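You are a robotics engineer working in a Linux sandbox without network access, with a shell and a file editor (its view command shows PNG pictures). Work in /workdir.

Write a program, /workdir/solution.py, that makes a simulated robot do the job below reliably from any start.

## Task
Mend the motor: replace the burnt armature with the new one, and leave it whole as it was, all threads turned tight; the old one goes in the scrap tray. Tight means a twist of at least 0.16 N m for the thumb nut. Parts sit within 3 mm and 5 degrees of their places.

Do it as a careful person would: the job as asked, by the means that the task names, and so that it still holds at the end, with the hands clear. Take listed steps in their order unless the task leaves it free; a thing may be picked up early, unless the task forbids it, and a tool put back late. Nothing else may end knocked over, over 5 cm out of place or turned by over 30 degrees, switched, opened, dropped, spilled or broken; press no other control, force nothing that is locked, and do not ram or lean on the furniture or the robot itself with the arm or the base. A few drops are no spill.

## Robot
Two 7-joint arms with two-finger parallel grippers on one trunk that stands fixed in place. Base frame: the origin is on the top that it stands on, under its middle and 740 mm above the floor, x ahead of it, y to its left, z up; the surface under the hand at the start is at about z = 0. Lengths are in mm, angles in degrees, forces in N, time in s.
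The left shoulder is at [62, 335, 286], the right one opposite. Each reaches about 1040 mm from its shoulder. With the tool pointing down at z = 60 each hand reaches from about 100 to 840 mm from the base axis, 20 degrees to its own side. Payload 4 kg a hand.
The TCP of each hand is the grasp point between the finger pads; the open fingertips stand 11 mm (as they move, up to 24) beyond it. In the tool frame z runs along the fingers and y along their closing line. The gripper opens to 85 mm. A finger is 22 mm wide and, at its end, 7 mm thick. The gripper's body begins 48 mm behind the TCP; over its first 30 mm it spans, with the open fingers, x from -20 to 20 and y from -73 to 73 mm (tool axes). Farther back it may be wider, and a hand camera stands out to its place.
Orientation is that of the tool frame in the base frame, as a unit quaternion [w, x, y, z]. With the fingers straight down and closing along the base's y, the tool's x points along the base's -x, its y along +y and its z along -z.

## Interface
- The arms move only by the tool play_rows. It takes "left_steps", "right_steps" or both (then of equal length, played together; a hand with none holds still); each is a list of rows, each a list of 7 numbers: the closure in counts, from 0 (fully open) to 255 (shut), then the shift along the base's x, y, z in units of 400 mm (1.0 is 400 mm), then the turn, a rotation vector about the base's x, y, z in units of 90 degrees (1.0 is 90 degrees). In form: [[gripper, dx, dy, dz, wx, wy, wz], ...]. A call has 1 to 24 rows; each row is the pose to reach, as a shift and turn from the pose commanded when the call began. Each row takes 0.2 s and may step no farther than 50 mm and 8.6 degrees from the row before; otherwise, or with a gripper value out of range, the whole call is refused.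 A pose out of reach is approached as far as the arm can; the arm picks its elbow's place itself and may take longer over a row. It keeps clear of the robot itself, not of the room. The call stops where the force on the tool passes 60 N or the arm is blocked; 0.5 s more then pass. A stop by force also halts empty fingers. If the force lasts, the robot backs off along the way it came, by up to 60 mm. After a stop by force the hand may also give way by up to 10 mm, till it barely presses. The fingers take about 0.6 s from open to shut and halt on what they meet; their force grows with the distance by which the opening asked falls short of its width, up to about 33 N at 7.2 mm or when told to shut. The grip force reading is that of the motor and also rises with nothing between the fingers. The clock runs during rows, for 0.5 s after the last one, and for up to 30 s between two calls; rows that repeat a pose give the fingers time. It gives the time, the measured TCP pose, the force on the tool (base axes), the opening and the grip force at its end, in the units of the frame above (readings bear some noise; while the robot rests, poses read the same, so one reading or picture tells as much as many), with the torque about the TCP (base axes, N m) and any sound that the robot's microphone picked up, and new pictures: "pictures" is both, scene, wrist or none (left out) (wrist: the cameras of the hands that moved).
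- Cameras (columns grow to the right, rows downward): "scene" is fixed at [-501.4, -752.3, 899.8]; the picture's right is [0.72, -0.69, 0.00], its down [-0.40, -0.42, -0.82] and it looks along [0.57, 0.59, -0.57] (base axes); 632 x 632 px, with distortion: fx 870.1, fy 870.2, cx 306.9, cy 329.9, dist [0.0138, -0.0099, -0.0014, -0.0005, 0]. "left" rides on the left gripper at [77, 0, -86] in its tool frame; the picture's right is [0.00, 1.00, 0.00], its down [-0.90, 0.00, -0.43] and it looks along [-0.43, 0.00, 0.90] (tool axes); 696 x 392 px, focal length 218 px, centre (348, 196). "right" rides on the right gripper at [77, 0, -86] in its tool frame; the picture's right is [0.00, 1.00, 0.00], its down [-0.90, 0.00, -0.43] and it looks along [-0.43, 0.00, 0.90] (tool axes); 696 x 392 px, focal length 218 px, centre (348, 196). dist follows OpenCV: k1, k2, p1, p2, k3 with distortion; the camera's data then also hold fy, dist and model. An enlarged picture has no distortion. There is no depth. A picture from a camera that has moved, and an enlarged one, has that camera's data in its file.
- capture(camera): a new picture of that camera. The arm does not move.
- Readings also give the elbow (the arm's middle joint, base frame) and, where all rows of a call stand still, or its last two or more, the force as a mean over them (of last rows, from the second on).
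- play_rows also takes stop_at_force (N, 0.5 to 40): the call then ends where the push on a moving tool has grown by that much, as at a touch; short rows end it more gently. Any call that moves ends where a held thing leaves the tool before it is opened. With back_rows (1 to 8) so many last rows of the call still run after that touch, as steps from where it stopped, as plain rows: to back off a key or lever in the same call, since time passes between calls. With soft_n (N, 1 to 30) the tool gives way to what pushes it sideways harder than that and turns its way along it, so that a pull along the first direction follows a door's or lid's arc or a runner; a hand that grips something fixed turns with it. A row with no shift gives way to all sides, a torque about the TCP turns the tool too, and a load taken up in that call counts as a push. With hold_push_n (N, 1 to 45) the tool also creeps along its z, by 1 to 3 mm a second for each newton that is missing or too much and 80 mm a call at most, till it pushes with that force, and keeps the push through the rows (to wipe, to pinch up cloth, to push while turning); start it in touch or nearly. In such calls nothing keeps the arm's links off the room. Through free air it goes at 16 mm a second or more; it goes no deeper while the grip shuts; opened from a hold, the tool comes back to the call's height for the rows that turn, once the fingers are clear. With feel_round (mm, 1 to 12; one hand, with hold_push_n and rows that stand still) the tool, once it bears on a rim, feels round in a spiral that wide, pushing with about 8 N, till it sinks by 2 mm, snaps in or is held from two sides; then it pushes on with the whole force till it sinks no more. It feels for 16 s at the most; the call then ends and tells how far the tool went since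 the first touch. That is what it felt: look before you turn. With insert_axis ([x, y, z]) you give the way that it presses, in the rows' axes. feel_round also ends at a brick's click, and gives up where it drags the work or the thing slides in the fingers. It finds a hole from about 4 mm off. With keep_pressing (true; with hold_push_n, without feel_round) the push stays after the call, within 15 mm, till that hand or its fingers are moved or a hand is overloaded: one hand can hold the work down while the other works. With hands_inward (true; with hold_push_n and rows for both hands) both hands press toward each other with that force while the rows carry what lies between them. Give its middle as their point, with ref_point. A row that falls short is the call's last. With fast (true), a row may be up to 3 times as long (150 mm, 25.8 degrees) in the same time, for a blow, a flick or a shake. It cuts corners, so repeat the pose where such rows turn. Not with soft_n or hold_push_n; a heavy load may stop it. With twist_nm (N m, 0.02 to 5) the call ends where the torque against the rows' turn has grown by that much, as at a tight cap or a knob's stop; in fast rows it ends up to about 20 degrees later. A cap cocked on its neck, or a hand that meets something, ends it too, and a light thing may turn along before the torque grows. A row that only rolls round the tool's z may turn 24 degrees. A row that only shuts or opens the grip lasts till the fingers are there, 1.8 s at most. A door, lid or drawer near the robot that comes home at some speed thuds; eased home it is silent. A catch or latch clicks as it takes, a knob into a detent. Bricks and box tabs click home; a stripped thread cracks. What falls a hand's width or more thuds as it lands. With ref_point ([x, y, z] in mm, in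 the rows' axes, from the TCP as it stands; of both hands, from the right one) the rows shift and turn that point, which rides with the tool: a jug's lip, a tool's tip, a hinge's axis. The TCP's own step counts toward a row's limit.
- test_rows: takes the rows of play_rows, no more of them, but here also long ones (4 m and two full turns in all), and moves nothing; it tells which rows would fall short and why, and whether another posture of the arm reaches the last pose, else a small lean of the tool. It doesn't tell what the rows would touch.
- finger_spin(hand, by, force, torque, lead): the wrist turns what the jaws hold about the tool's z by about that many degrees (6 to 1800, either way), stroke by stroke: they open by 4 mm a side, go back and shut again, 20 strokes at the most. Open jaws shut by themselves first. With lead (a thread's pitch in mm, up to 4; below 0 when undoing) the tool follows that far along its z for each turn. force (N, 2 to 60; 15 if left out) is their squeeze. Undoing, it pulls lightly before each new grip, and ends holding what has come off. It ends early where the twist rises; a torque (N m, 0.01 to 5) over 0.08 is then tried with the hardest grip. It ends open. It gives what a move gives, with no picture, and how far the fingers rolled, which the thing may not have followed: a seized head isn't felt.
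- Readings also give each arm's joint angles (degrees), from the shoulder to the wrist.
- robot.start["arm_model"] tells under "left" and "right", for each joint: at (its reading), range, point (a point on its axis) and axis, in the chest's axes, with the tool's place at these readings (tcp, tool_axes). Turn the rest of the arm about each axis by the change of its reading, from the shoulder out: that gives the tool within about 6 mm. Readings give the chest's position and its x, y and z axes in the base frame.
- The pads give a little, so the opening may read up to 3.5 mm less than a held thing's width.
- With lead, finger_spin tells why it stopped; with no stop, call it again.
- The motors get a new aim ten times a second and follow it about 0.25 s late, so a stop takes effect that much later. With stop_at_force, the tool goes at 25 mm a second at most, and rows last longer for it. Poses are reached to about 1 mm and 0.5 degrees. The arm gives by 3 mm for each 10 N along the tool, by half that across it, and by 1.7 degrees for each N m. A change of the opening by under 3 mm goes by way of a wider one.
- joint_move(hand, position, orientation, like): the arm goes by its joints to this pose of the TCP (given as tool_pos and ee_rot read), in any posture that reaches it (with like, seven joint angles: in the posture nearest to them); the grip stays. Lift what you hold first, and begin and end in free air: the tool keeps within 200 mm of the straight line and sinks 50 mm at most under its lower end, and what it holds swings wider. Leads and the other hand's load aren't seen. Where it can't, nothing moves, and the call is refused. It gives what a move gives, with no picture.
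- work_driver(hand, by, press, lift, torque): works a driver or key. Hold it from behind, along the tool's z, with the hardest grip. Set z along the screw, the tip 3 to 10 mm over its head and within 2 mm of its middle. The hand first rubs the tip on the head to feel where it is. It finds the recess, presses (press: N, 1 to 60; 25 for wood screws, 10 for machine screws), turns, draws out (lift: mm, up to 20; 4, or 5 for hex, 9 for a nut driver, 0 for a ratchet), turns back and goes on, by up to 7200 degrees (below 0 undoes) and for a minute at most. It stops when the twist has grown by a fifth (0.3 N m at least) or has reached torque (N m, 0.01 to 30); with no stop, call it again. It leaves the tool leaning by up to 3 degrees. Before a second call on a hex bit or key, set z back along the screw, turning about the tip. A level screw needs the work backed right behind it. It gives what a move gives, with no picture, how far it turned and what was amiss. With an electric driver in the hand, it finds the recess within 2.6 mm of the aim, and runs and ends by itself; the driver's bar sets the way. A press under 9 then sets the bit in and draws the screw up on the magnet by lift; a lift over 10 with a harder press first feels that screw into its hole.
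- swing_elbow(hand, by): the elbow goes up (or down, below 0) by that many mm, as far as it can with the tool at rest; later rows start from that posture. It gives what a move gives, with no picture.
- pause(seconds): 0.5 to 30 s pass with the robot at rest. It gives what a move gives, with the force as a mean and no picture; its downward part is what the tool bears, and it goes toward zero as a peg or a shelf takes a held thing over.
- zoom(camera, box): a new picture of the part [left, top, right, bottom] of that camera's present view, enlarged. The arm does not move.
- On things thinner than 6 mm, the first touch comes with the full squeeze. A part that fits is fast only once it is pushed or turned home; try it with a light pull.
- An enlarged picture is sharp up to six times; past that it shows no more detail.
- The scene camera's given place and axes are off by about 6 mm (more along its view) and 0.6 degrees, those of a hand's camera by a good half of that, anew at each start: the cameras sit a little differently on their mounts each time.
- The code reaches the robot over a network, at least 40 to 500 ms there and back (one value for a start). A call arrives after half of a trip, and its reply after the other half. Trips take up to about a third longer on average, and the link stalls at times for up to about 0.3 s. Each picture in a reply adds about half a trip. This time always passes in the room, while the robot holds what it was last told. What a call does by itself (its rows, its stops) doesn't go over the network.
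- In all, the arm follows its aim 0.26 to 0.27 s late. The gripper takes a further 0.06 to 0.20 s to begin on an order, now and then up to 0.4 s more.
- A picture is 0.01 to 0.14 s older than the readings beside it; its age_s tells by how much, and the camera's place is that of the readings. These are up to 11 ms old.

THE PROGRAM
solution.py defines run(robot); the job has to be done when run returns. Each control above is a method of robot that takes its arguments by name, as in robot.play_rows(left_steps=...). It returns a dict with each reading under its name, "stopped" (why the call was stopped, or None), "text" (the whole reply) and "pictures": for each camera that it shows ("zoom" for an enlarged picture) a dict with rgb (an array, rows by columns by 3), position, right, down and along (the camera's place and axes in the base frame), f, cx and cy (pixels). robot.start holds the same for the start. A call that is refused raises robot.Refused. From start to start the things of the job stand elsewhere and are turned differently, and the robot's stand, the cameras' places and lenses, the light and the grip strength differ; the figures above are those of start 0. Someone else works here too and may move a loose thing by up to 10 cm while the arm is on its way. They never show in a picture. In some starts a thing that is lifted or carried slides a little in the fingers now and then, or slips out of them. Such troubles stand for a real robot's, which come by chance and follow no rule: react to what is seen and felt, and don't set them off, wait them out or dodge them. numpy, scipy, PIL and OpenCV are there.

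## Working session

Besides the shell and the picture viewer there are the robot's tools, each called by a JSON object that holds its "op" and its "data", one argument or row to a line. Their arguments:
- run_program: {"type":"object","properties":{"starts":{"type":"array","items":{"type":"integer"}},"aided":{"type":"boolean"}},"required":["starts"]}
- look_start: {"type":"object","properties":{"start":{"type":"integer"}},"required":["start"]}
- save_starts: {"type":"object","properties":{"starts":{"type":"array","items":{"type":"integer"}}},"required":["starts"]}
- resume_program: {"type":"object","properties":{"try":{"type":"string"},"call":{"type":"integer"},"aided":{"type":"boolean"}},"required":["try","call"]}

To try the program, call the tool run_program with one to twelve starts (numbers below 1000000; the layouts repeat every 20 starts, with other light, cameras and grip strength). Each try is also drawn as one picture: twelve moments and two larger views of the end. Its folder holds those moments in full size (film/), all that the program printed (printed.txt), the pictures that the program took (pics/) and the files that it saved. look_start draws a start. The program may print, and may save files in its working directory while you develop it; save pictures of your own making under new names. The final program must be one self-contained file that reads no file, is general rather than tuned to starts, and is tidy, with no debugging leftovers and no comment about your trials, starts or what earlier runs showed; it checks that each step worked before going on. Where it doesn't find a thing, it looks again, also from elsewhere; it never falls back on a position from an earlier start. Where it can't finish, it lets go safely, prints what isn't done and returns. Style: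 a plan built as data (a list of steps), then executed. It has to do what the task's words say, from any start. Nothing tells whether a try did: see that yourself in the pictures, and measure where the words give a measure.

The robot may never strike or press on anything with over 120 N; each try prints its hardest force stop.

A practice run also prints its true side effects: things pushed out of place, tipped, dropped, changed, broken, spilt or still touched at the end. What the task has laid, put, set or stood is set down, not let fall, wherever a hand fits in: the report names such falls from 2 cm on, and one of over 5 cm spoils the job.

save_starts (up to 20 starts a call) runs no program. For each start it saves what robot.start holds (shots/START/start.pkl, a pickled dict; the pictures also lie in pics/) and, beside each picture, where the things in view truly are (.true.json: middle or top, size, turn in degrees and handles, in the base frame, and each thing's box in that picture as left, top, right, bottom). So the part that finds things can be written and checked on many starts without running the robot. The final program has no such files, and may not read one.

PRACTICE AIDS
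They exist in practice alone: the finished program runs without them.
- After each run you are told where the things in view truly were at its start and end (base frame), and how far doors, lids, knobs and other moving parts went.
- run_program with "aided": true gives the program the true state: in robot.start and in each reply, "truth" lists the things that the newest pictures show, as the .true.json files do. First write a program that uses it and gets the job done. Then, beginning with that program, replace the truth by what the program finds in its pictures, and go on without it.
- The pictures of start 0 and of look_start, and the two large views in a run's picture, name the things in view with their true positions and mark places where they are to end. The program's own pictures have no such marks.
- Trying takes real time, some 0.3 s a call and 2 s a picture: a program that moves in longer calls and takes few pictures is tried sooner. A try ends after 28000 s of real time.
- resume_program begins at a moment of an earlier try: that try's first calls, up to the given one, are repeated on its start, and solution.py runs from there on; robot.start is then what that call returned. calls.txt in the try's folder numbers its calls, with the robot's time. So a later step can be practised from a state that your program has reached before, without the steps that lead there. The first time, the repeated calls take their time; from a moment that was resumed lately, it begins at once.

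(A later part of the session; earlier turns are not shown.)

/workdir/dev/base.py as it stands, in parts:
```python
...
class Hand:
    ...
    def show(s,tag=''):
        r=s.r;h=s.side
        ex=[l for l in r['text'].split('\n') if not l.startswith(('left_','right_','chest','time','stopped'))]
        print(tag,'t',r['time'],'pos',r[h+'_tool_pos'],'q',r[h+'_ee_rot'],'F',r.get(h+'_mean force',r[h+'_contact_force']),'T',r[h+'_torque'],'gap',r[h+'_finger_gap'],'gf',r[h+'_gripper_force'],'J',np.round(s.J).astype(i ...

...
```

{"op": "run_program", "data": {
  "starts": [40,41,42,43,44,45,47,48,49,50,51,54],
  "aided": true
}}

```text
start 40: the program ran to its end; ended at 908 s after 361 calls; force stops 0; side effects: none; picture: runs/017_start40/film.png
truly, at the start (base frame, mm): new armature middle [124.0, -171.0, 59.0], turned 141.0 degrees; end bracket middle [200.0, -60.0, 129.0], turned -90.0 degrees; thumb nut middle [200.0, -24.0, 139.0], turned -90.0 degrees; thumb nut middle [200.0, -96.0, 139.0], turned -90.0 degrees; burnt armature middle [200.0, -60.0, 75.0], turned -90.0 degrees; scrap tray top [188.0, 103.0, 4.0], turned 69.0 degrees; motor leaflet middle [511.0, -104.0, 133.0], turned -88.0 degrees; drill motor middle [350.0, 305.0, 53.0], turned 90.0 degrees; planet carrier middle [270.0, 265.0, 28.0], turned 140.0 degrees; scrap tray middle [188.0, 103.0, 14.0], turned 69.0 degrees; planet carrier middle [190.0, 265.0, 28.0], turned 115.0 degrees; wooden parts board middle [270.0, 305.0, 28.0], turned -90.0 degrees; wooden armature block middle [210.0, -215.0, 14.0], turned -90.0 degrees; thrust washer middle [270.0, 345.0, 27.0], turned 90.0 degrees; output spindle middle [190.0, 345.0, 43.0], turned 90.0 degrees
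truly, at the end (base frame, mm): new armature middle [200.0, -60.0, 75.0], turned 142.0 degrees; end bracket middle [200.0, -60.0, 129.0], turned -90.0 degrees; thumb nut middle [200.0, -24.0, 139.0], turned -4.0 degrees; thumb nut middle [200.0, -96.0, 139.0], turned 149.0 degrees; burnt armature middle [195.0, 100.0, 21.0], turned -110.0 degrees; scrap tray top [188.0, 103.0, 4.0], turned 69.0 degrees; gearbox leaflet middle [549.0, 480.0, 133.0], turned -90.0 degrees; drill motor middle [350.0, 305.0, 53.0], turned 90.0 degrees; thrust washer middle [270.0, 345.0, 27.0], turned 90.0 degrees; motor leaflet middle [511.0, -104.0, 133.0], turned -88.0 degrees; planet carrier middle [270.0, 265.0, 28.0], turned 140.0 degrees; wooden parts board middle [270.0, 305.0, 28.0], turned -90.0 degrees; ring gear middle [335.0, 605.0, 22.0], turned 90.0 degrees; output spindle middle [190.0, 345.0, 43.0], turned 90.0 degrees
set the first nut on its stud: the right hand met something on its way
set the first nut on its stud: the first nut slipped out of the fingers
The motor is mended.

start 41: the program ran to its end; ended at 131 s after 64 calls; force stops 0; side effects: none; picture: runs/017_start41/film.png
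truly, at the start (base frame, mm): new armature middle [227.0, -288.0, 59.0], turned -142.0 degrees; end bracket middle [200.0, -60.0, 129.0], turned -90.0 degrees; thumb nut middle [200.0, -24.0, 139.0], turned -90.0 degrees; thumb nut middle [200.0, -96.0, 139.0], turned -90.0 degrees; burnt armature middle [200.0, -60.0, 75.0], turned -90.0 degrees; scrap tray top [212.0, 68.0, 4.0], turned -77.0 degrees; motor leaflet middle [522.0, -180.0, 133.0], turned -87.0 degrees
truly, at the end (base frame, mm): new armature middle [227.0, -288.0, 59.0], turned -142.0 degrees; end bracket middle [200.0, -60.0, 129.0], turned -90.0 degrees; thumb nut middle [200.0, -24.0, 139.0], turned -90.0 degrees; thumb nut middle [200.0, -96.0, 139.0], turned -90.0 degrees; burnt armature middle [200.0, -60.0, 75.0], turned -90.0 degrees; scrap tray top [212.0, 68.0, 4.0], turned -77.0 degrees; gearbox leaflet middle [549.0, 480.0, 133.0], turned -90.0 degrees; drill motor middle [350.0, 305.0, 53.0], turned 90.0 degrees; planet carrier middle [270.0, 265.0, 28.0], turned 140.0 degrees; planet carrier middle [190.0, 265.0, 28.0], turned 115.0 degrees; output spindle middle [190.0, 345.0, 43.0], turned 90.0 degrees; scrap tray middle [212.0, 68.0, 14.0], turned -77.0 degrees; thrust washer middle [270.0, 345.0, 27.0], turned 90.0 degrees; wooden parts board middle [270.0, 305.0, 28.0], turned -90.0 degrees; ring gear middle [335.0, 605.0, 22.0], turned 90.0 degrees
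find the tray and the new armature: it found no way there; nothing moved
find the tray and the new armature: it found no way there; nothing moved
find the tray and the new armature: it found no way there; nothing moved
Not done: find the tray and the new armature; unscrew the first nut; lay the first nut aside; unscrew the second nut; lay the second nut aside; lay the end bracket aside; look over the bench; put the burnt armature in the tray; put the new armature in; put the end bracket on; set the first nut on its stud; tighten the first nut; set the second nut on its stud; tighten the second nut; take the hands away

start 42: the program ran to its end; ended at 848 s after 386 calls; force stops 0; side effects: none; picture: runs/017_start42/film.png
truly, at the start (base frame, mm): new armature middle [190.0, -197.0, 59.0], turned 88.0 degrees; end bracket middle [200.0, 40.0, 129.0], turned -90.0 degrees; thumb nut middle [200.0, 76.0, 139.0], turned -90.0 degrees; thumb nut middle [200.0, 4.0, 139.0], turned -90.0 degrees; burnt armature middle [200.0, 40.0, 75.0], turned -90.0 degrees; scrap tray top [286.0, 190.0, 4.0], turned -104.0 degrees; scrap tray middle [286.0, 190.0, 14.0], turned -104.0 degrees; motor leaflet middle [535.0, 35.0, 133.0], turned -98.0 degrees; drill motor middle [350.0, 405.0, 53.0], turned 90.0 degrees; planet carrier middle [270.0, 365.0, 28.0], turned 140.0 degrees; planet carrier middle [190.0, 365.0, 28.0], turned 115.0 degrees; wooden armature block middle [210.0, -115.0, 14.0], turned -90.0 degrees; wooden parts board middle [270.0, 405.0, 28.0], turned -90.0 degrees; thrust washer middle [270.0, 445.0, 27.0], turned 90.0 degrees; output spindle middle [190.0, 445.0, 43.0], turned 90.0 degrees
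truly, at the end (base frame, mm): new armature middle [200.0, 40.0, 75.0], turned 77.0 degrees; end bracket middle [200.0, 40.0, 129.0], turned -90.0 degrees; thumb nut middle [200.0, 76.0, 139.0], turned -8.0 degrees; thumb nut middle [200.0, 4.0, 139.0], turned 2.0 degrees; burnt armature middle [282.0, 192.0, 21.0], turned -105.0 degrees; scrap tray top [286.0, 190.0, 4.0], turned -104.0 degrees; drill motor middle [350.0, 405.0, 53.0], turned 90.0 degrees; gearbox leaflet middle [549.0, 580.0, 133.0], turned -90.0 degrees; planet carrier middle [270.0, 365.0, 28.0], turned 140.0 degrees; thrust washer middle [270.0, 445.0, 27.0], turned 90.0 degrees; wooden parts board middle [270.0, 405.0, 28.0], turned -90.0 degrees; output spindle middle [190.0, 445.0, 43.0], turned 90.0 degrees; planet carrier middle [190.0, 365.0, 28.0], turned 115.0 degrees
put the new armature in: the left hand met something on its way
put the new armature in: the new armature slipped out of the fingers
The motor is mended.

start 43: the program ran to its end; ended at 438 s after 174 calls; force stops 0; side effects: none; picture: runs/017_start43/film.png
truly, at the start (base frame, mm): new armature middle [115.0, -124.0, 59.0], turned -126.0 degrees; end bracket middle [200.0, 40.0, 129.0], turned -90.0 degrees; thumb nut middle [200.0, 76.0, 139.0], turned -90.0 degrees; thumb nut middle [200.0, 4.0, 139.0], turned -90.0 degrees; burnt armature middle [200.0, 40.0, 75.0], turned -90.0 degrees; scrap tray top [223.0, 179.0, 4.0], turned -82.0 degrees; motor leaflet middle [528.0, -16.0, 133.0], turned -90.0 degrees; drill motor middle [350.0, 405.0, 53.0], turned 90.0 degrees; planet carrier middle [270.0, 365.0, 28.0], turned 140.0 degrees; wooden armature block middle [210.0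, -115.0, 14.0], turned -90.0 degrees; scrap tray middle [223.0, 179.0, 14.0], turned -82.0 degrees; thrust washer middle [270.0, 445.0, 27.0], turned 90.0 degrees; planet carrier middle [190.0, 365.0, 28.0], turned 115.0 degrees; wooden parts board middle [270.0, 405.0, 28.0], turned -90.0 degrees; output spindle middle [190.0, 445.0, 43.0], turned 90.0 degrees
truly, at the end (base frame, mm): new armature middle [115.0, -124.0, 59.0], turned -126.0 degrees; end bracket middle [335.0, 76.0, 7.0], turned -124.0 degrees; thumb nut middle [315.0, -180.0, 7.0], turned -12.0 degrees; thumb nut middle [335.0, -25.0, 7.0], turned 146.0 degrees; burnt armature middle [230.0, 174.0, 21.0], turned 99.0 degrees; scrap tray top [223.0, 179.0, 4.0], turned -82.0 degrees; drill motor middle [350.0, 405.0, 53.0], turned 90.0 degrees; scrap tray middle [223.0, 179.0, 14.0], turned -82.0 degrees; gearbox leaflet middle [548.0, 580.0, 133.0], turned -90.0 degrees; planet carrier middle [270.0, 365.0, 28.0], turned 140.0 degrees; planet carrier middle [190.0, 365.0, 28.0], turned 115.0 degrees; thrust washer middle [270.0, 445.0, 27.0], turned 90.0 degrees; motor leaflet middle [528.0, -16.0, 133.0], turned -90.0 degrees; wooden parts board middle [270.0, 405.0, 28.0], turned -90.0 degrees; output spindle middle [190.0, 445.0, 43.0], turned 90.0 degrees
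put the new armature in: the right arm fell short of its aim
put the new armature in: the right arm fell short of its aim
put the new armature in: the right arm fell short of its aim
Not done: put the new armature in; put the end bracket on; set the first nut on its stud; tighten the first nut; set the second nut on its stud; tighten the second nut; take the hands away

start 44: the program ran to its end; ended at 842 s after 357 calls; force stops 0; side effects: none; picture: runs/017_start44/film.png
truly, at the start (base frame, mm): new armature middle [110.0, -175.0, 59.0], turned -144.0 degrees; end bracket middle [200.0, 40.0, 129.0], turned -90.0 degrees; thumb nut middle [200.0, 76.0, 139.0], turned -90.0 degrees; thumb nut middle [200.0, 4.0, 139.0], turned -90.0 degrees; burnt armature middle [200.0, 40.0, 75.0], turned -90.0 degrees; scrap tray top [289.0, 182.0, 4.0], turned -53.0 degrees; motor leaflet middle [545.0, 77.0, 133.0], turned -97.0 degrees; drill motor middle [350.0, 405.0, 53.0], turned 90.0 degrees; scrap tray middle [289.0, 182.0, 14.0], turned -53.0 degrees; planet carrier middle [270.0, 365.0, 28.0], turned 140.0 degrees; wooden parts board middle [270.0, 405.0, 28.0], turned -90.0 degrees; thrust washer middle [270.0, 445.0, 27.0], turned 90.0 degrees; gearbox leaflet middle [549.0, 580.0, 133.0], turned -90.0 degrees; planet carrier middle [190.0, 365.0, 28.0], turned 115.0 degrees; wooden armature block middle [94.0, -116.0, 14.0], turned -88.0 degrees
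truly, at the end (base frame, mm): new armature middle [200.0, 40.0, 75.0], turned -144.0 degrees; end bracket middle [201.0, 40.0, 129.0], turned -90.0 degrees; thumb nut middle [200.0, 76.0, 139.0], turned 3.0 degrees; thumb nut middle [200.0, 4.0, 139.0], turned -4.0 degrees; burnt armature middle [283.0, 174.0, 21.0], turned 140.0 degrees; scrap tray top [289.0, 182.0, 4.0], turned -53.0 degrees; drill motor middle [350.0, 405.0, 53.0], turned 90.0 degrees; gearbox leaflet middle [549.0, 580.0, 133.0], turned -90.0 degrees; planet carrier middle [270.0, 365.0, 28.0], turned 140.0 degrees; thrust washer middle [270.0, 445.0, 27.0], turned 90.0 degrees; wooden parts board middle [270.0, 405.0, 28.0], turned -90.0 degrees; output spindle middle [190.0, 445.0, 43.0], turned 90.0 degrees; motor leaflet middle [545.0, 77.0, 133.0], turned -97.0 degrees; planet carrier middle [190.0, 365.0, 28.0], turned 115.0 degrees
The motor is mended.

start 45: the program ran to its end; ended at 783 s after 335 calls; force stops 0; side effects: none; picture: runs/017_start45/film.png
truly, at the start (base frame, mm): new armature middle [191.0, -181.0, 59.0], turned -5.0 degrees; end bracket middle [200.0, 40.0, 129.0], turned -90.0 degrees; thumb nut middle [200.0, 76.0, 139.0], turned -90.0 degrees; thumb nut middle [200.0, 4.0, 139.0], turned -90.0 degrees; burnt armature middle [200.0, 40.0, 75.0], turned -90.0 degrees; scrap tray top [221.0, 236.0, 4.0], turned -77.0 degrees; motor leaflet middle [544.0, 97.0, 133.0], turned -96.0 degrees; wooden armature block middle [210.0, -115.0, 14.0], turned -90.0 degrees; drill motor middle [350.0, 405.0, 53.0], turned 90.0 degrees; scrap tray middle [221.0, 236.0, 14.0], turned -77.0 degrees; planet carrier middle [270.0, 365.0,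 28.0], turned 140.0 degrees; planet carrier middle [190.0, 365.0, 28.0], turned 115.0 degrees; wooden parts board middle [270.0, 405.0, 28.0], turned -90.0 degrees; output spindle middle [190.0, 445.0, 43.0], turned 90.0 degrees
truly, at the end (base frame, mm): new armature middle [200.0, 40.0, 75.0], turned -20.0 degrees; end bracket middle [201.0, 40.0, 129.0], turned -90.0 degrees; thumb nut middle [200.0, 76.0, 139.0], turned 20.0 degrees; thumb nut middle [200.0, 4.0, 139.0], turned 2.0 degrees; burnt armature middle [220.0, 231.0, 21.0], turned 105.0 degrees; scrap tray top [221.0, 236.0, 4.0], turned -77.0 degrees; drill motor middle [350.0, 405.0, 53.0], turned 90.0 degrees; gearbox leaflet middle [549.0, 580.0, 133.0], turned -90.0 degrees; planet carrier middle [270.0, 365.0, 28.0], turned 140.0 degrees; thrust washer middle [270.0, 445.0, 27.0], turned 90.0 degrees; wooden parts board middle [270.0, 405.0, 28.0], turned -90.0 degrees; output spindle middle [190.0, 445.0, 43.0], turned 90.0 degrees; motor leaflet middle [544.0, 97.0, 133.0], turned -96.0 degrees; planet carrier middle [190.0, 365.0, 28.0], turned 115.0 degrees
The motor is mended.

start 47: the program ran to its end; ended at 808 s after 335 calls; force stops 0; side effects: none; picture: runs/017_start47/film.png
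truly, at the start (base frame, mm): new armature middle [296.0, -142.0, 59.0], turned -45.0 degrees; end bracket middle [200.0, 40.0, 129.0], turned -90.0 degrees; thumb nut middle [200.0, 76.0, 139.0], turned -90.0 degrees; thumb nut middle [200.0, 4.0, 139.0], turned -90.0 degrees; burnt armature middle [200.0, 40.0, 75.0], turned -90.0 degrees; scrap tray top [225.0, 220.0, 4.0], turned -89.0 degrees; motor leaflet middle [552.0, 56.0, 133.0], turned -87.0 degrees; drill motor middle [350.0, 405.0, 53.0], turned 90.0 degrees; planet carrier middle [270.0, 365.0, 28.0], turned 140.0 degrees; wooden armature block middle [210.0, -115.0, 14.0], turned -90.0 degrees; thrust washer middle [270.0, 445.0, 27.0], turned 90.0 degrees; planet carrier middle [190.0, 365.0, 28.0], turned 115.0 degrees; scrap tray middle [225.0, 220.0, 14.0], turned -89.0 degrees; wooden parts board middle [270.0, 405.0, 28.0], turned -90.0 degrees; output spindle middle [190.0, 445.0, 43.0], turned 90.0 degrees
truly, at the end (base frame, mm): new armature middle [200.0, 40.0, 75.0], turned -1.0 degrees; end bracket middle [199.0, 40.0, 129.0], turned -90.0 degrees; thumb nut middle [200.0, 76.0, 139.0], turned 4.0 degrees; thumb nut middle [200.0, 4.0, 139.0], turned 5.0 degrees; burnt armature middle [222.0, 213.0, 21.0], turned 91.0 degrees; scrap tray top [225.0, 220.0, 4.0], turned -89.0 degrees; drill motor middle [350.0, 405.0, 53.0], turned 90.0 degrees; gearbox leaflet middle [549.0, 580.0, 133.0], turned -90.0 degrees; planet carrier middle [270.0, 365.0, 28.0], turned 140.0 degrees; thrust washer middle [270.0, 445.0, 27.0], turned 90.0 degrees; wooden parts board middle [270.0, 405.0, 28.0], turned -90.0 degrees; output spindle middle [190.0, 445.0, 43.0], turned 90.0 degrees; planet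 carrier middle [190.0, 365.0, 28.0], turned 115.0 degrees
The motor is mended.

start 48: the program ran to its end; ended at 790 s after 331 calls; force stops 0; side effects: none; picture: runs/017_start48/film.png
truly, at the start (base frame, mm): new armature middle [136.0, -11.0, 59.0], turned 57.0 degrees; end bracket middle [200.0, -10.0, 129.0], turned -90.0 degrees; thumb nut middle [200.0, 26.0, 139.0], turned -90.0 degrees; thumb nut middle [200.0, -46.0, 139.0], turned -90.0 degrees; burnt armature middle [200.0, -10.0, 75.0], turned -90.0 degrees; scrap tray top [213.0, 165.0, 4.0], turned -82.0 degrees; drill motor middle [350.0, 355.0, 53.0], turned 90.0 degrees; planet carrier middle [270.0, 315.0, 28.0], turned 140.0 degrees; thrust washer middle [270.0, 395.0, 27.0], turned 90.0 degrees; wooden parts board middle [270.0, 355.0, 28.0], turned -90.0 degrees; planet carrier middle [190.0, 315.0, 28.0], turned 115.0 degrees; scrap tray middle [213.0, 165.0, 14.0], turned -82.0 degrees; motor leaflet middle [542.0, -18.0, 133.0], turned -83.0 degrees; output spindle middle [190.0, 395.0, 43.0], turned 90.0 degrees; gearbox leaflet middle [548.0, 530.0, 133.0], turned -90.0 degrees; wooden armature block middle [210.0, -165.0, 14.0], turned -90.0 degrees
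truly, at the end (base frame, mm): new armature middle [200.0, -10.0, 75.0], turned 147.0 degrees; end bracket middle [201.0, -9.0, 129.0], turned -90.0 degrees; thumb nut middle [200.0, 26.0, 139.0], turned -3.0 degrees; thumb nut middle [200.0, -46.0, 139.0], turned 2.0 degrees; burnt armature middle [210.0, 161.0, 21.0], turned 98.0 degrees; scrap tray top [213.0, 165.0, 4.0], turned -82.0 degrees; gearbox leaflet middle [548.0, 530.0, 133.0], turned -90.0 degrees; drill motor middle [350.0, 355.0, 53.0], turned 90.0 degrees; thrust washer middle [270.0, 395.0, 27.0], turned 90.0 degrees; planet carrier middle [270.0, 315.0, 28.0], turned 140.0 degrees; wooden parts board middle [270.0, 355.0, 28.0], turned -90.0 degrees; output spindle middle [190.0, 395.0, 43.0], turned 90.0 degrees
The motor is mended.

start 49: the program ran to its end; ended at 778 s after 310 calls; force stops 0; side effects: none; picture: runs/017_start49/film.png
truly, at the start (base frame, mm): new armature middle [272.0, -138.0, 59.0], turned -86.0 degrees; end bracket middle [200.0, -60.0, 129.0], turned -90.0 degrees; thumb nut middle [200.0, -24.0, 139.0], turned -90.0 degrees; thumb nut middle [200.0, -96.0, 139.0], turned -90.0 degrees; burnt armature middle [200.0, -60.0, 75.0], turned -90.0 degrees; scrap tray top [210.0, 120.0, 4.0], turned -115.0 degrees; motor leaflet middle [470.0, -173.0, 133.0], turned -89.0 degrees; drill motor middle [350.0, 305.0, 53.0], turned 90.0 degrees; scrap tray middle [210.0, 120.0, 14.0], turned -115.0 degrees; planet carrier middle [270.0, 265.0, 28.0], turned 140.0 degrees; wooden armature block middle [210.0, -215.0, 14.0], turned -90.0 degrees; planet carrier middle [190.0, 265.0, 28.0], turned 115.0 degrees; wooden parts board middle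 [270.0, 305.0, 28.0], turned -90.0 degrees; thrust washer middle [270.0, 345.0, 27.0], turned 90.0 degrees; output spindle middle [190.0, 345.0, 43.0], turned 90.0 degrees
truly, at the end (base frame, mm): new armature middle [200.0, -60.0, 75.0], turned -11.0 degrees; end bracket middle [200.0, -60.0, 129.0], turned -90.0 degrees; thumb nut middle [200.0, -24.0, 139.0], turned 23.0 degrees; thumb nut middle [200.0, -96.0, 139.0], turned 137.0 degrees; burnt armature middle [216.0, 113.0, 21.0], turned 64.0 degrees; scrap tray top [210.0, 120.0, 4.0], turned -115.0 degrees; gearbox leaflet middle [549.0, 480.0, 133.0], turned -90.0 degrees; drill motor middle [350.0, 305.0, 53.0], turned 90.0 degrees; motor leaflet middle [473.0, -174.0, 133.0], turned -90.0 degrees; thrust washer middle [270.0, 345.0, 27.0], turned 90.0 degrees; planet carrier middle [270.0, 265.0, 28.0], turned 140.0 degrees; wooden parts board middle [270.0, 305.0, 28.0], turned -90.0 degrees; ring gear middle [335.0, 605.0, 22.0], turned 90.0 degrees; output spindle middle [190.0, 345.0, 43.0], turned 90.0 degrees
The motor is mended.

start 50: the program ran to its end; ended at 893 s after 322 calls; force stops 0; side effects: none; picture: runs/017_start50/film.png
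truly, at the start (base frame, mm): new armature middle [264.0, -124.0, 59.0], turned 1.0 degrees; end bracket middle [200.0, -60.0, 129.0], turned -90.0 degrees; thumb nut middle [200.0, -24.0, 139.0], turned -90.0 degrees; thumb nut middle [200.0, -96.0, 139.0], turned -90.0 degrees; burnt armature middle [200.0, -60.0, 75.0], turned -90.0 degrees; scrap tray top [226.0, 105.0, 4.0], turned -81.0 degrees; motor leaflet middle [490.0, -88.0, 133.0], turned -102.0 degrees; wooden armature block middle [210.0, -215.0, 14.0], turned -90.0 degrees; drill motor middle [350.0, 305.0, 53.0], turned 90.0 degrees
truly, at the end (base frame, mm): new armature middle [200.0, -60.0, 75.0], turned -30.0 degrees; end bracket middle [200.0, -59.0, 129.0], turned -90.0 degrees; thumb nut middle [200.0, -24.0, 139.0], turned -61.0 degrees; thumb nut middle [200.0, -96.0, 139.0], turned 133.0 degrees; burnt armature middle [236.0, 77.0, 21.0], turned 100.0 degrees; scrap tray top [226.0, 105.0, 4.0], turned -81.0 degrees; gearbox leaflet middle [549.0, 480.0, 133.0], turned -90.0 degrees; drill motor middle [350.0, 305.0, 53.0], turned 90.0 degrees; thrust washer middle [270.0, 345.0, 27.0], turned 90.0 degrees; planet carrier middle [270.0, 265.0, 28.0], turned 140.0 degrees; wooden parts board middle [270.0, 305.0, 28.0], turned -90.0 degrees; ring gear middle [335.0, 605.0, 22.0], turned 90.0 degrees; output spindle middle [190.0, 345.0, 43.0], turned 90.0 degrees; motor leaflet middle [490.0, -88.0, 133.0], turned -102.0 degrees
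The motor is mended.

start 51: the program ran to its end; ended at 762 s after 321 calls; force stops 0; side effects: none; picture: runs/017_start51/film.png
truly, at the start (base frame, mm): new armature middle [142.0, -79.0, 59.0], turned -144.0 degrees; end bracket middle [200.0, -60.0, 129.0], turned -90.0 degrees; thumb nut middle [200.0, -24.0, 139.0], turned -90.0 degrees; thumb nut middle [200.0, -96.0, 139.0], turned -90.0 degrees; burnt armature middle [200.0, -60.0, 75.0], turned -90.0 degrees; scrap tray top [132.0, 119.0, 4.0], turned -75.0 degrees; motor leaflet middle [481.0, -169.0, 133.0], turned -79.0 degrees; wooden armature block middle [210.0, -215.0, 14.0], turned -90.0 degrees; drill motor middle [350.0, 305.0, 53.0], turned 90.0 degrees; planet carrier middle [270.0, 265.0, 28.0], turned 140.0 degrees; planet carrier middle [190.0, 265.0, 28.0], turned 115.0 degrees
truly, at the end (base frame, mm): new armature middle [200.0, -60.0, 75.0], turned -54.0 degrees; end bracket middle [199.0, -60.0, 129.0], turned -90.0 degrees; thumb nut middle [200.0, -24.0, 139.0], turned 7.0 degrees; thumb nut middle [200.0, -96.0, 139.0], turned 125.0 degrees; burnt armature middle [143.0, 116.0, 21.0], turned 103.0 degrees; scrap tray top [132.0, 119.0, 4.0], turned -75.0 degrees; gearbox leaflet middle [549.0, 480.0, 133.0], turned -90.0 degrees; drill motor middle [350.0, 305.0, 53.0], turned 90.0 degrees; motor leaflet middle [487.0, -171.0, 133.0], turned -80.0 degrees; thrust washer middle [270.0, 345.0, 27.0], turned 90.0 degrees; planet carrier middle [270.0, 265.0, 28.0], turned 140.0 degrees; wooden parts board middle [270.0, 305.0, 28.0], turned -90.0 degrees; ring gear middle [335.0, 605.0, 22.0], turned 90.0 degrees; output spindle middle [190.0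, 345.0, 43.0], turned 90.0 degrees
The motor is mended.

start 54: the program ran to its end; ended at 908 s after 346 calls; force stops 0; side effects: none; picture: runs/017_start54/film.png
truly, at the start (base frame, mm): new armature middle [294.0, 8.0, 59.0], turned -31.0 degrees; end bracket middle [200.0, -10.0, 129.0], turned -90.0 degrees; thumb nut middle [200.0, 26.0, 139.0], turned -90.0 degrees; thumb nut middle [200.0, -46.0, 139.0], turned -90.0 degrees; burnt armature middle [200.0, -10.0, 75.0], turned -90.0 degrees; scrap tray top [199.0, 126.0, 4.0], turned -73.0 degrees; motor leaflet middle [501.0, -73.0, 133.0], turned -72.0 degrees; drill motor middle [350.0, 355.0, 53.0], turned 90.0 degrees; planet carrier middle [270.0, 315.0, 28.0], turned 140.0 degrees; scrap tray middle [199.0, 126.0, 14.0], turned -73.0 degrees; wooden parts board middle [270.0, 355.0, 28.0], turned -90.0 degrees; thrust washer middle [270.0, 395.0, 27.0], turned 90.0 degrees; wooden armature block middle [210.0, -165.0, 14.0], turned -90.0 degrees; output spindle middle [190.0, 395.0, 43.0], turned 90.0 degrees
truly, at the end (base frame, mm): new armature middle [200.0, -10.0, 75.0], turned 30.0 degrees; end bracket middle [200.0, -9.0, 129.0], turned -90.0 degrees; thumb nut middle [200.0, 26.0, 139.0], turned -13.0 degrees; thumb nut middle [200.0, -46.0, 139.0], turned 2.0 degrees; burnt armature middle [207.0, 125.0, 21.0], turned -72.0 degrees; scrap tray top [199.0, 126.0, 4.0], turned -73.0 degrees; gearbox leaflet middle [548.0, 530.0, 133.0], turned -90.0 degrees; drill motor middle [350.0, 355.0, 53.0], turned 90.0 degrees; thrust washer middle [270.0, 395.0, 27.0], turned 90.0 degrees; planet carrier middle [270.0, 315.0, 28.0], turned 140.0 degrees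; wooden parts board middle [270.0, 355.0, 28.0], turned -90.0 degrees; output spindle middle [190.0, 395.0, 43.0], turned 90.0 degrees; motor leaflet middle [501.0, -73.0, 133.0], turned -72.0 degrees
unscrew the second nut: the second nut sticks in the motor
The motor is mended.
```

```bash
cd /workdir && cp solution.py dev/sol_017.py
cat > dev/show.sh <<'E'
#!/bin/bash
# show.sh run from to [truth-name-regex]
awk -v a=$2 -v b=$3 '$1>=a && $1<=b' /workdir/runs/$1/log.txt | awk -v k="${4:-XXXX}" '!/ T (scrap|new|burnt|end|thumb)/ || $0 ~ (" T (" k ")")' | grep -vE "view [0-9]|> search \[|== (sight|carry|let_go) " | sed -E 's/\{.(stop_at_force|twist_nm).: ([0-9.]+)\}/\2/; s/\.0([],])/\1/g; s/ +/ /g; s/play_ //' | cut -c1-${W:-210}
E
chmod +x dev/show.sh; for r in 40 42 54; do grep -m1 '!!' runs/017_start$r/log.txt; done; n=$(grep -m1 '!!' runs/017_start40/log.txt | awk '{print $1}'); W=420 dev/show.sh 017_start40 $((n-2)) $((n+3)) "thumb nut .(2[1-9]|3)"; n=$(grep -m1 '!!' runs/017_start42/log.txt | awk '{print $1}'); W=420 dev/show.sh 017_start42 $((n-2)) $((n+3)) new
```

```text
 222  550.1 !! lift Setback('the right hand met something on its way')
 192  454.4 !! lift Setback('the left hand met something on its way')
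 105  360.2 !! lift Setback('the second nut sticks in the motor')
 220 545.9 r 1 [330.2, 19.9, 27.9] F [-0.4, -0.1, 0.7] T [-0.03, -0.02, 0] gap 27.8 0.1 J [41, 42, -16, 107, 20, 34, -10] 
 220 545.9 T thumb nut [330, -125, 7] 16.0 0
 220 545.9 T thumb nut [330, 20, 7] 154.0 0
 221 547.4 r 1 [330.2, 19.9, 27.8] F [-0.8, -0.8, -0.4] T [0.02, 0.05, -0.02] gap 24.3 40.1 J [41, 42, -16, 107, 20, 34, -10] 
 221 547.4 T thumb nut [330, -125, 7] 16.0 0
 221 547.4 T thumb nut [330, 20, 7] 154.0 0
 221 547.4 == lift ['right', 'first nut']
 222 550.1 r 7 [331.2, 18.1, 189.6] F [-0.6, 0.3, -0.1] T [-0.01, 0, -0.04] gap 0.0 28.4 J [36, 27, -23, 97, 12, 58, -3] stopped in row 7 (right hand): the held thing left the tool; the commanded pose is now the ['heard: thud']
 222 550.1 T thumb nut [330, -125, 7] 16.0 0
 222 550.1 T thumb nut [324, 22, 7] 171.0 0
 222 550.1 !! lift Setback('the right hand met something on its way')
 222 550.1 !! take Setback('the right hand met something on its way')
 222 550.1 !! seat Setback('the right hand met something on its way')
 222 550.1 == recover []
 223 551.1 r 1 [331.2, 18.1, 189.4] F [-0.2, 1, 0] T [0, -0.04, 0] gap 0.0 28.3 J [36, 27, -23, 97, 12, 58, -3] 
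 223 551.1 T thumb nut [330, -125, 7] 16.0 0
 223 551.1 T thumb nut [324, 22, 7] 171.0 0
 224 552.5 l 1 [463.8, 401.7, 380.4] F [-0.8, 1.1, -0.6] T [0.01, 0, -0.02] gap 47.1 0.1 J [-9, 13, 2, 78, -0, 89, 1] 
 224 552.5 T thumb nut [330, -125, 7] 16.0 0
 224 552.5 T thumb nut [324, 22, 7] 171.0 0
 224 552.5 == seat ['first nut']
 224 552.5 == take ['first nut']
 225 554.6 r 6 [199.1, -96.5, 190.3] F [-0.8, -0.1, 0.5] T [0.02, 0.03, 0.02] gap 0.0 28.6 J [34, 6, -27, 126, 4, 49, -4] 
 225 554.6 T thumb nut [330, -125, 7] 16.0 0
 225 554.6 T thumb nut [324, 22, 7] 171.0 0
 225 554.6 !! carry Setback('the first nut slipped out of the fingers')
 225 554.6 !! seat Setback('the first nut slipped out of the fingers')
 225 554.6 == recover []
 190 451.6 l 1 [189.6, -197, 111.9] F [-0.5, 0, -0.5] T [0, -0.02, -0.02] gap 26.7 0.0 J [63, 45, -24, 81, 20, 58, -16] 
 190 451.6 T new armature [190, -197, 59] 88.0 0
 191 452.6 l 1 [189.7, -197, 111.9] F [0, -0.4, 0.4] T [0.03, 0.03, 0.01] gap 22.5 30.6 J [63, 45, -24, 81, 20, 58, -16] 
 191 452.6 T new armature [190, -197, 59] 88.0 0
 191 452.6 == lift ['left', 'new armature']
 192 454.4 l 7 [189, -197.7, 229.8] F [0, 0.7, 0.2] T [-0.02, -0.01, 0.03] gap 0.0 25.3 J [63, 38, -26, 71, 16, 74, -13] stopped in row 7 (left hand): the held thing left the tool; the commanded pose is now the 
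 192 454.4 T new armature [189, -194, 59] 92.0 0
 192 454.4 !! lift Setback('the left hand met something on its way')
 192 454.4 !! take Setback('the left hand met something on its way')
 192 454.4 !! seat Setback('the left hand met something on its way')
 192 454.4 == recover []
 193 455.4 r 1 [463.5, -401.1, 379.9] F [-0.1, -0.7, 0.1] T [-0.03, 0.03, -0.03] gap 46.9 0.0 J [-8, 13, 3, 78, -1, 89, 1] 
 193 455.4 T new armature [189, -194, 59] 92.0 0
 194 456.9 l 5 [189.2, -198.3, 271.5] F [0.1, -0.5, 0.5] T [0.04, 0, -0.02] gap 0.0 25.0 J [63, 36, -26, 66, 15, 81, -12] 
 194 456.9 T new armature [189, -194, 59] 92.0 0
 194 456.9 == seat ['new armature']
 194 456.9 == take ['new armature']
 195 459.3 l 9 [202.4, 40.2, 271.7] F [-1, 0.2, 0.3] T [-0.01, -0.02, -0.01] gap 0.0 25.1 J [36, 6, -31, 108, 4, 67, 22] 
 195 459.3 T new armature [189, -194, 59] 92.0 0
 195 459.3 !! carry Setback('the new armature slipped out of the fingers')
 195 459.3 !! seat Setback('the new armature slipped out of the fingers')
 195 459.3 == recover []
```

```bash
cd /workdir && dev/show.sh 017_start41 24 45 | grep -v '>' | head -18; n=$(grep -m1 '!!' runs/017_start43/log.txt | awk '{print $1}'); W=520 dev/show.sh 017_start43 $((n-1)) $((n)) | head -8;  n=$(grep -m1 '!!' runs/017_start54/log.txt | awk '{print $1}'); dev/show.sh 017_start54 $((n-9)) $((n)) | head -16
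```

```text
 24 63.7 joint l 0 [463.4, 401.2, 380] F [-0.1, -0.5, -0.5] T [0.06, 0.05, -0.03] gap 85.1 0.1 J [-8, 13, 3, 78, -1, 89, 1] 
 25 68.7 r 21 [154.6, 28, 310] F [-0.2, -0.4, -0.1] T [0, 0.01, 0.02] gap 85.1 0.0 J [59, 10, -19, 96, 3, 75, -141] 
 27 71.4 r 7 [199.3, -61.6, 186.5] F [-0.3, 0.4, -0.2] T [0.02, -0.01, 0] gap 85.1 0.1 J [45, 10, -19, 121, 4, 49, -94] 
 29 74.6 r 10 [147.9, -85.4, 209.7] F [-0.1, -0.8, -1.5] T [-0.02, 0.03, 0.02] gap 85.1 0.0 J [43, 2, -28, 125, 1, 54, -44] 
 31 78.3 r 12 [198.8, -59, 184.5] F [0.7, 0.2, 0.4] T [0, 0.03, -0.02] gap 85.1 0.2 J [35, 12, -32, 121, 8, 49, 21] 
 33 82.1 r 13 [285.2, -87.3, 301] F [-0.1, 0.1, -1.5] T [0.01, 0, -0.03] gap 85.1 0.1 J [14, 6, -37, 102, 4, 72, 112] 
 34 82.1 == survey ['new armature']
 35 84.6 r 2 [283.4, -84.8, 380.4] F [0.8, -0.5, -1] T [0.01, 0.03, -0.02] gap 85.1 0.0 J [13, 4, -36, 90, 2, 87, 113] 
 36 93.2 joint r 0 [252.9, -169.8, 379.8] F [-0.1, -1.1, -0.2] T [0.03, 0, 0.02] gap 85.1 0.0 J [35, -8, -4, 101, -0, 88, -39] 
 37 94.4 r 2 [251.3, -172, 341.8] F [0.4, 0.5, 0] T [0, -0.02, -0.04] gap 85.1 0.1 J [34, -8, -4, 108, -1, 81, -38] 
 39 97.0 r 7 [252.2, -0.7, 339] F [0.2, 0.5, -0.6] T [0, 0, 0.02] gap 85.1 0.1 J [50, 10, -12, 90, 2, 80, -62] 
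 41 99.6 r 6 [252.6, 169, 341.8] F [0.3, -0.1, -0.2] T [-0.02, 0.03, 0] gap 85.1 0.1 J [63, 32, -12, 57, 7, 91, -73] 
 42 99.6 == spot_part ['', 'new armature']
 43 102.4 r 1 [251.1, 167.2, 380.4] F [-0.5, 0.8, -1] T [-0.04, 0, -0.01] gap 85.1 0.1 J [63, 32, -12, 50, 6, 98, -73] 
 43 102.4 !! survey Refused('it found no way there; nothing moved')
 43 102.4 == recover []
 44 103.7 r 1 [251.3, 167.2, 380.6] F [-0.3, -0.1, -0.1] T [0, 0, 0] gap 85.1 0.1 J [63, 32, -12, 50, 6, 98, -73] 
 45 104.7 l 1 [463.5, 401, 380] F [0.4, -0.5, 0.6] T [0.03, 0.01, -0.02] gap 85.1 0.1 J [-8, 13, 3, 78, -1, 89, 1] 
 168 430.5 r 6 [286.5, 184.6, 221.5] F [0.5, -0.2, -0.3] T [0.01, 0, 0] gap 34.6 0.1 J [40, 58, -53, 48, 22, 96, 110] 
 168 430.5 == seat ['new armature']
 168 430.5 == take ['new armature']
 168 430.5 == approach ['new armature']
 169 432.9 r 4 [287.6, 184.6, 343.4] F [0.6, -0.6, -0.8] T [-0.03, 0, 0.02] gap 34.6 0.0 J [51, 54, -34, 23, 8, 117, 116] ['right hand out of reach, approached as far as the arm can: row 4 (row 4: joint 6 at its end (1 is at the shoulder); short by 37.0 mm and 0.0 degrees)']
 169 432.9 !! approach Setback('the right arm fell short of its aim')
 169 432.9 !! take Setback('the right arm fell short of its aim')
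 169 432.9 !! seat Setback('the right arm fell short of its aim')
 96 327.5 r 22 [200.1, 26, 164.2] F [1.4, 0.8, -0.3] T [0.03, -0.01, -0.06] gap 23.5 39.9 J [60, 21, -11, 111, 5, 49, -125] 
 97 332.7 r 20 [200, 26, 164.9] F [0.5, 1.5, -0.2] T [0.03, 0, 0.04] gap 23.5 39.6 J [22, 42, -75, 110, 46, 65, 74] 
 98 339.2 r 22 [199.8, 26.5, 164.8] F [0.3, 0.8, 0.3] T [0.07, -0.08, -0.03] gap 23.5 39.9 J [60, 21, -10, 110, 4, 49, -125] 
 99 344.2 r 20 [200.4, 26.2, 165.8] F [1.3, -1.2, 0.8] T [-0.14, -0.09, 0] gap 23.5 40.1 J [22, 42, -74, 109, 45, 65, 74] 
 100 350.3 r 22 [199.8, 26.3, 166.6] F [-0.7, -0.4, 1.1] T [0, 0.03, -0.02] gap 23.5 39.7 J [60, 21, -12, 110, 5, 49, -125] 
 101 355.2 r 20 [200.4, 26.1, 167.1] F [-1.2, 0.7, 0.5] T [0.19, -0.04, 0.01] gap 23.5 40.1 J [22, 42, -74, 109, 45, 65, 75] 
 101 355.2 == comes_off ['right']
 102 356.3 r 1 [200.4, 26.1, 167.1] F [2.2, 0.1, -3.9] T [0.07, -0.03, 0.03] gap 23.5 39.5 J [22, 42, -74, 109, 45, 65, 75] 
 103 357.4 r 1 [200.4, 26.1, 167.1] F [3.4, -0.7, 2.8] T [0.02, -0.03, 0] gap 23.5 40.1 J [22, 42, -74, 109, 45, 65, 75] 
 103 357.4 == lift ['right', 'second nut']
 104 359.1 r 4 15.0 [200.4, 26.1, 167.1] F [3.2, 0.1, 0.7] T [0.01, -0.03, 0.04] gap 23.5 40.0 J [22, 42, -74, 109, 45, 65, 75] stopped in row 4 (right hand): the force on the tool changed by as much as was ask
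 105 360.2 r 1 6.0 [200.3, 26.1, 167.1] F [3.3, 0.7, 3.2] T [-0.01, -0.04, 0.01] gap 23.5 39.5 J [22, 42, -74, 109, 45, 65, 75] 
 105 360.2 !! lift Setback('the second nut sticks in the motor')
 105 360.2 !! unscrew Setback('the second nut sticks in the motor')
 105 360.2 == recover []
```

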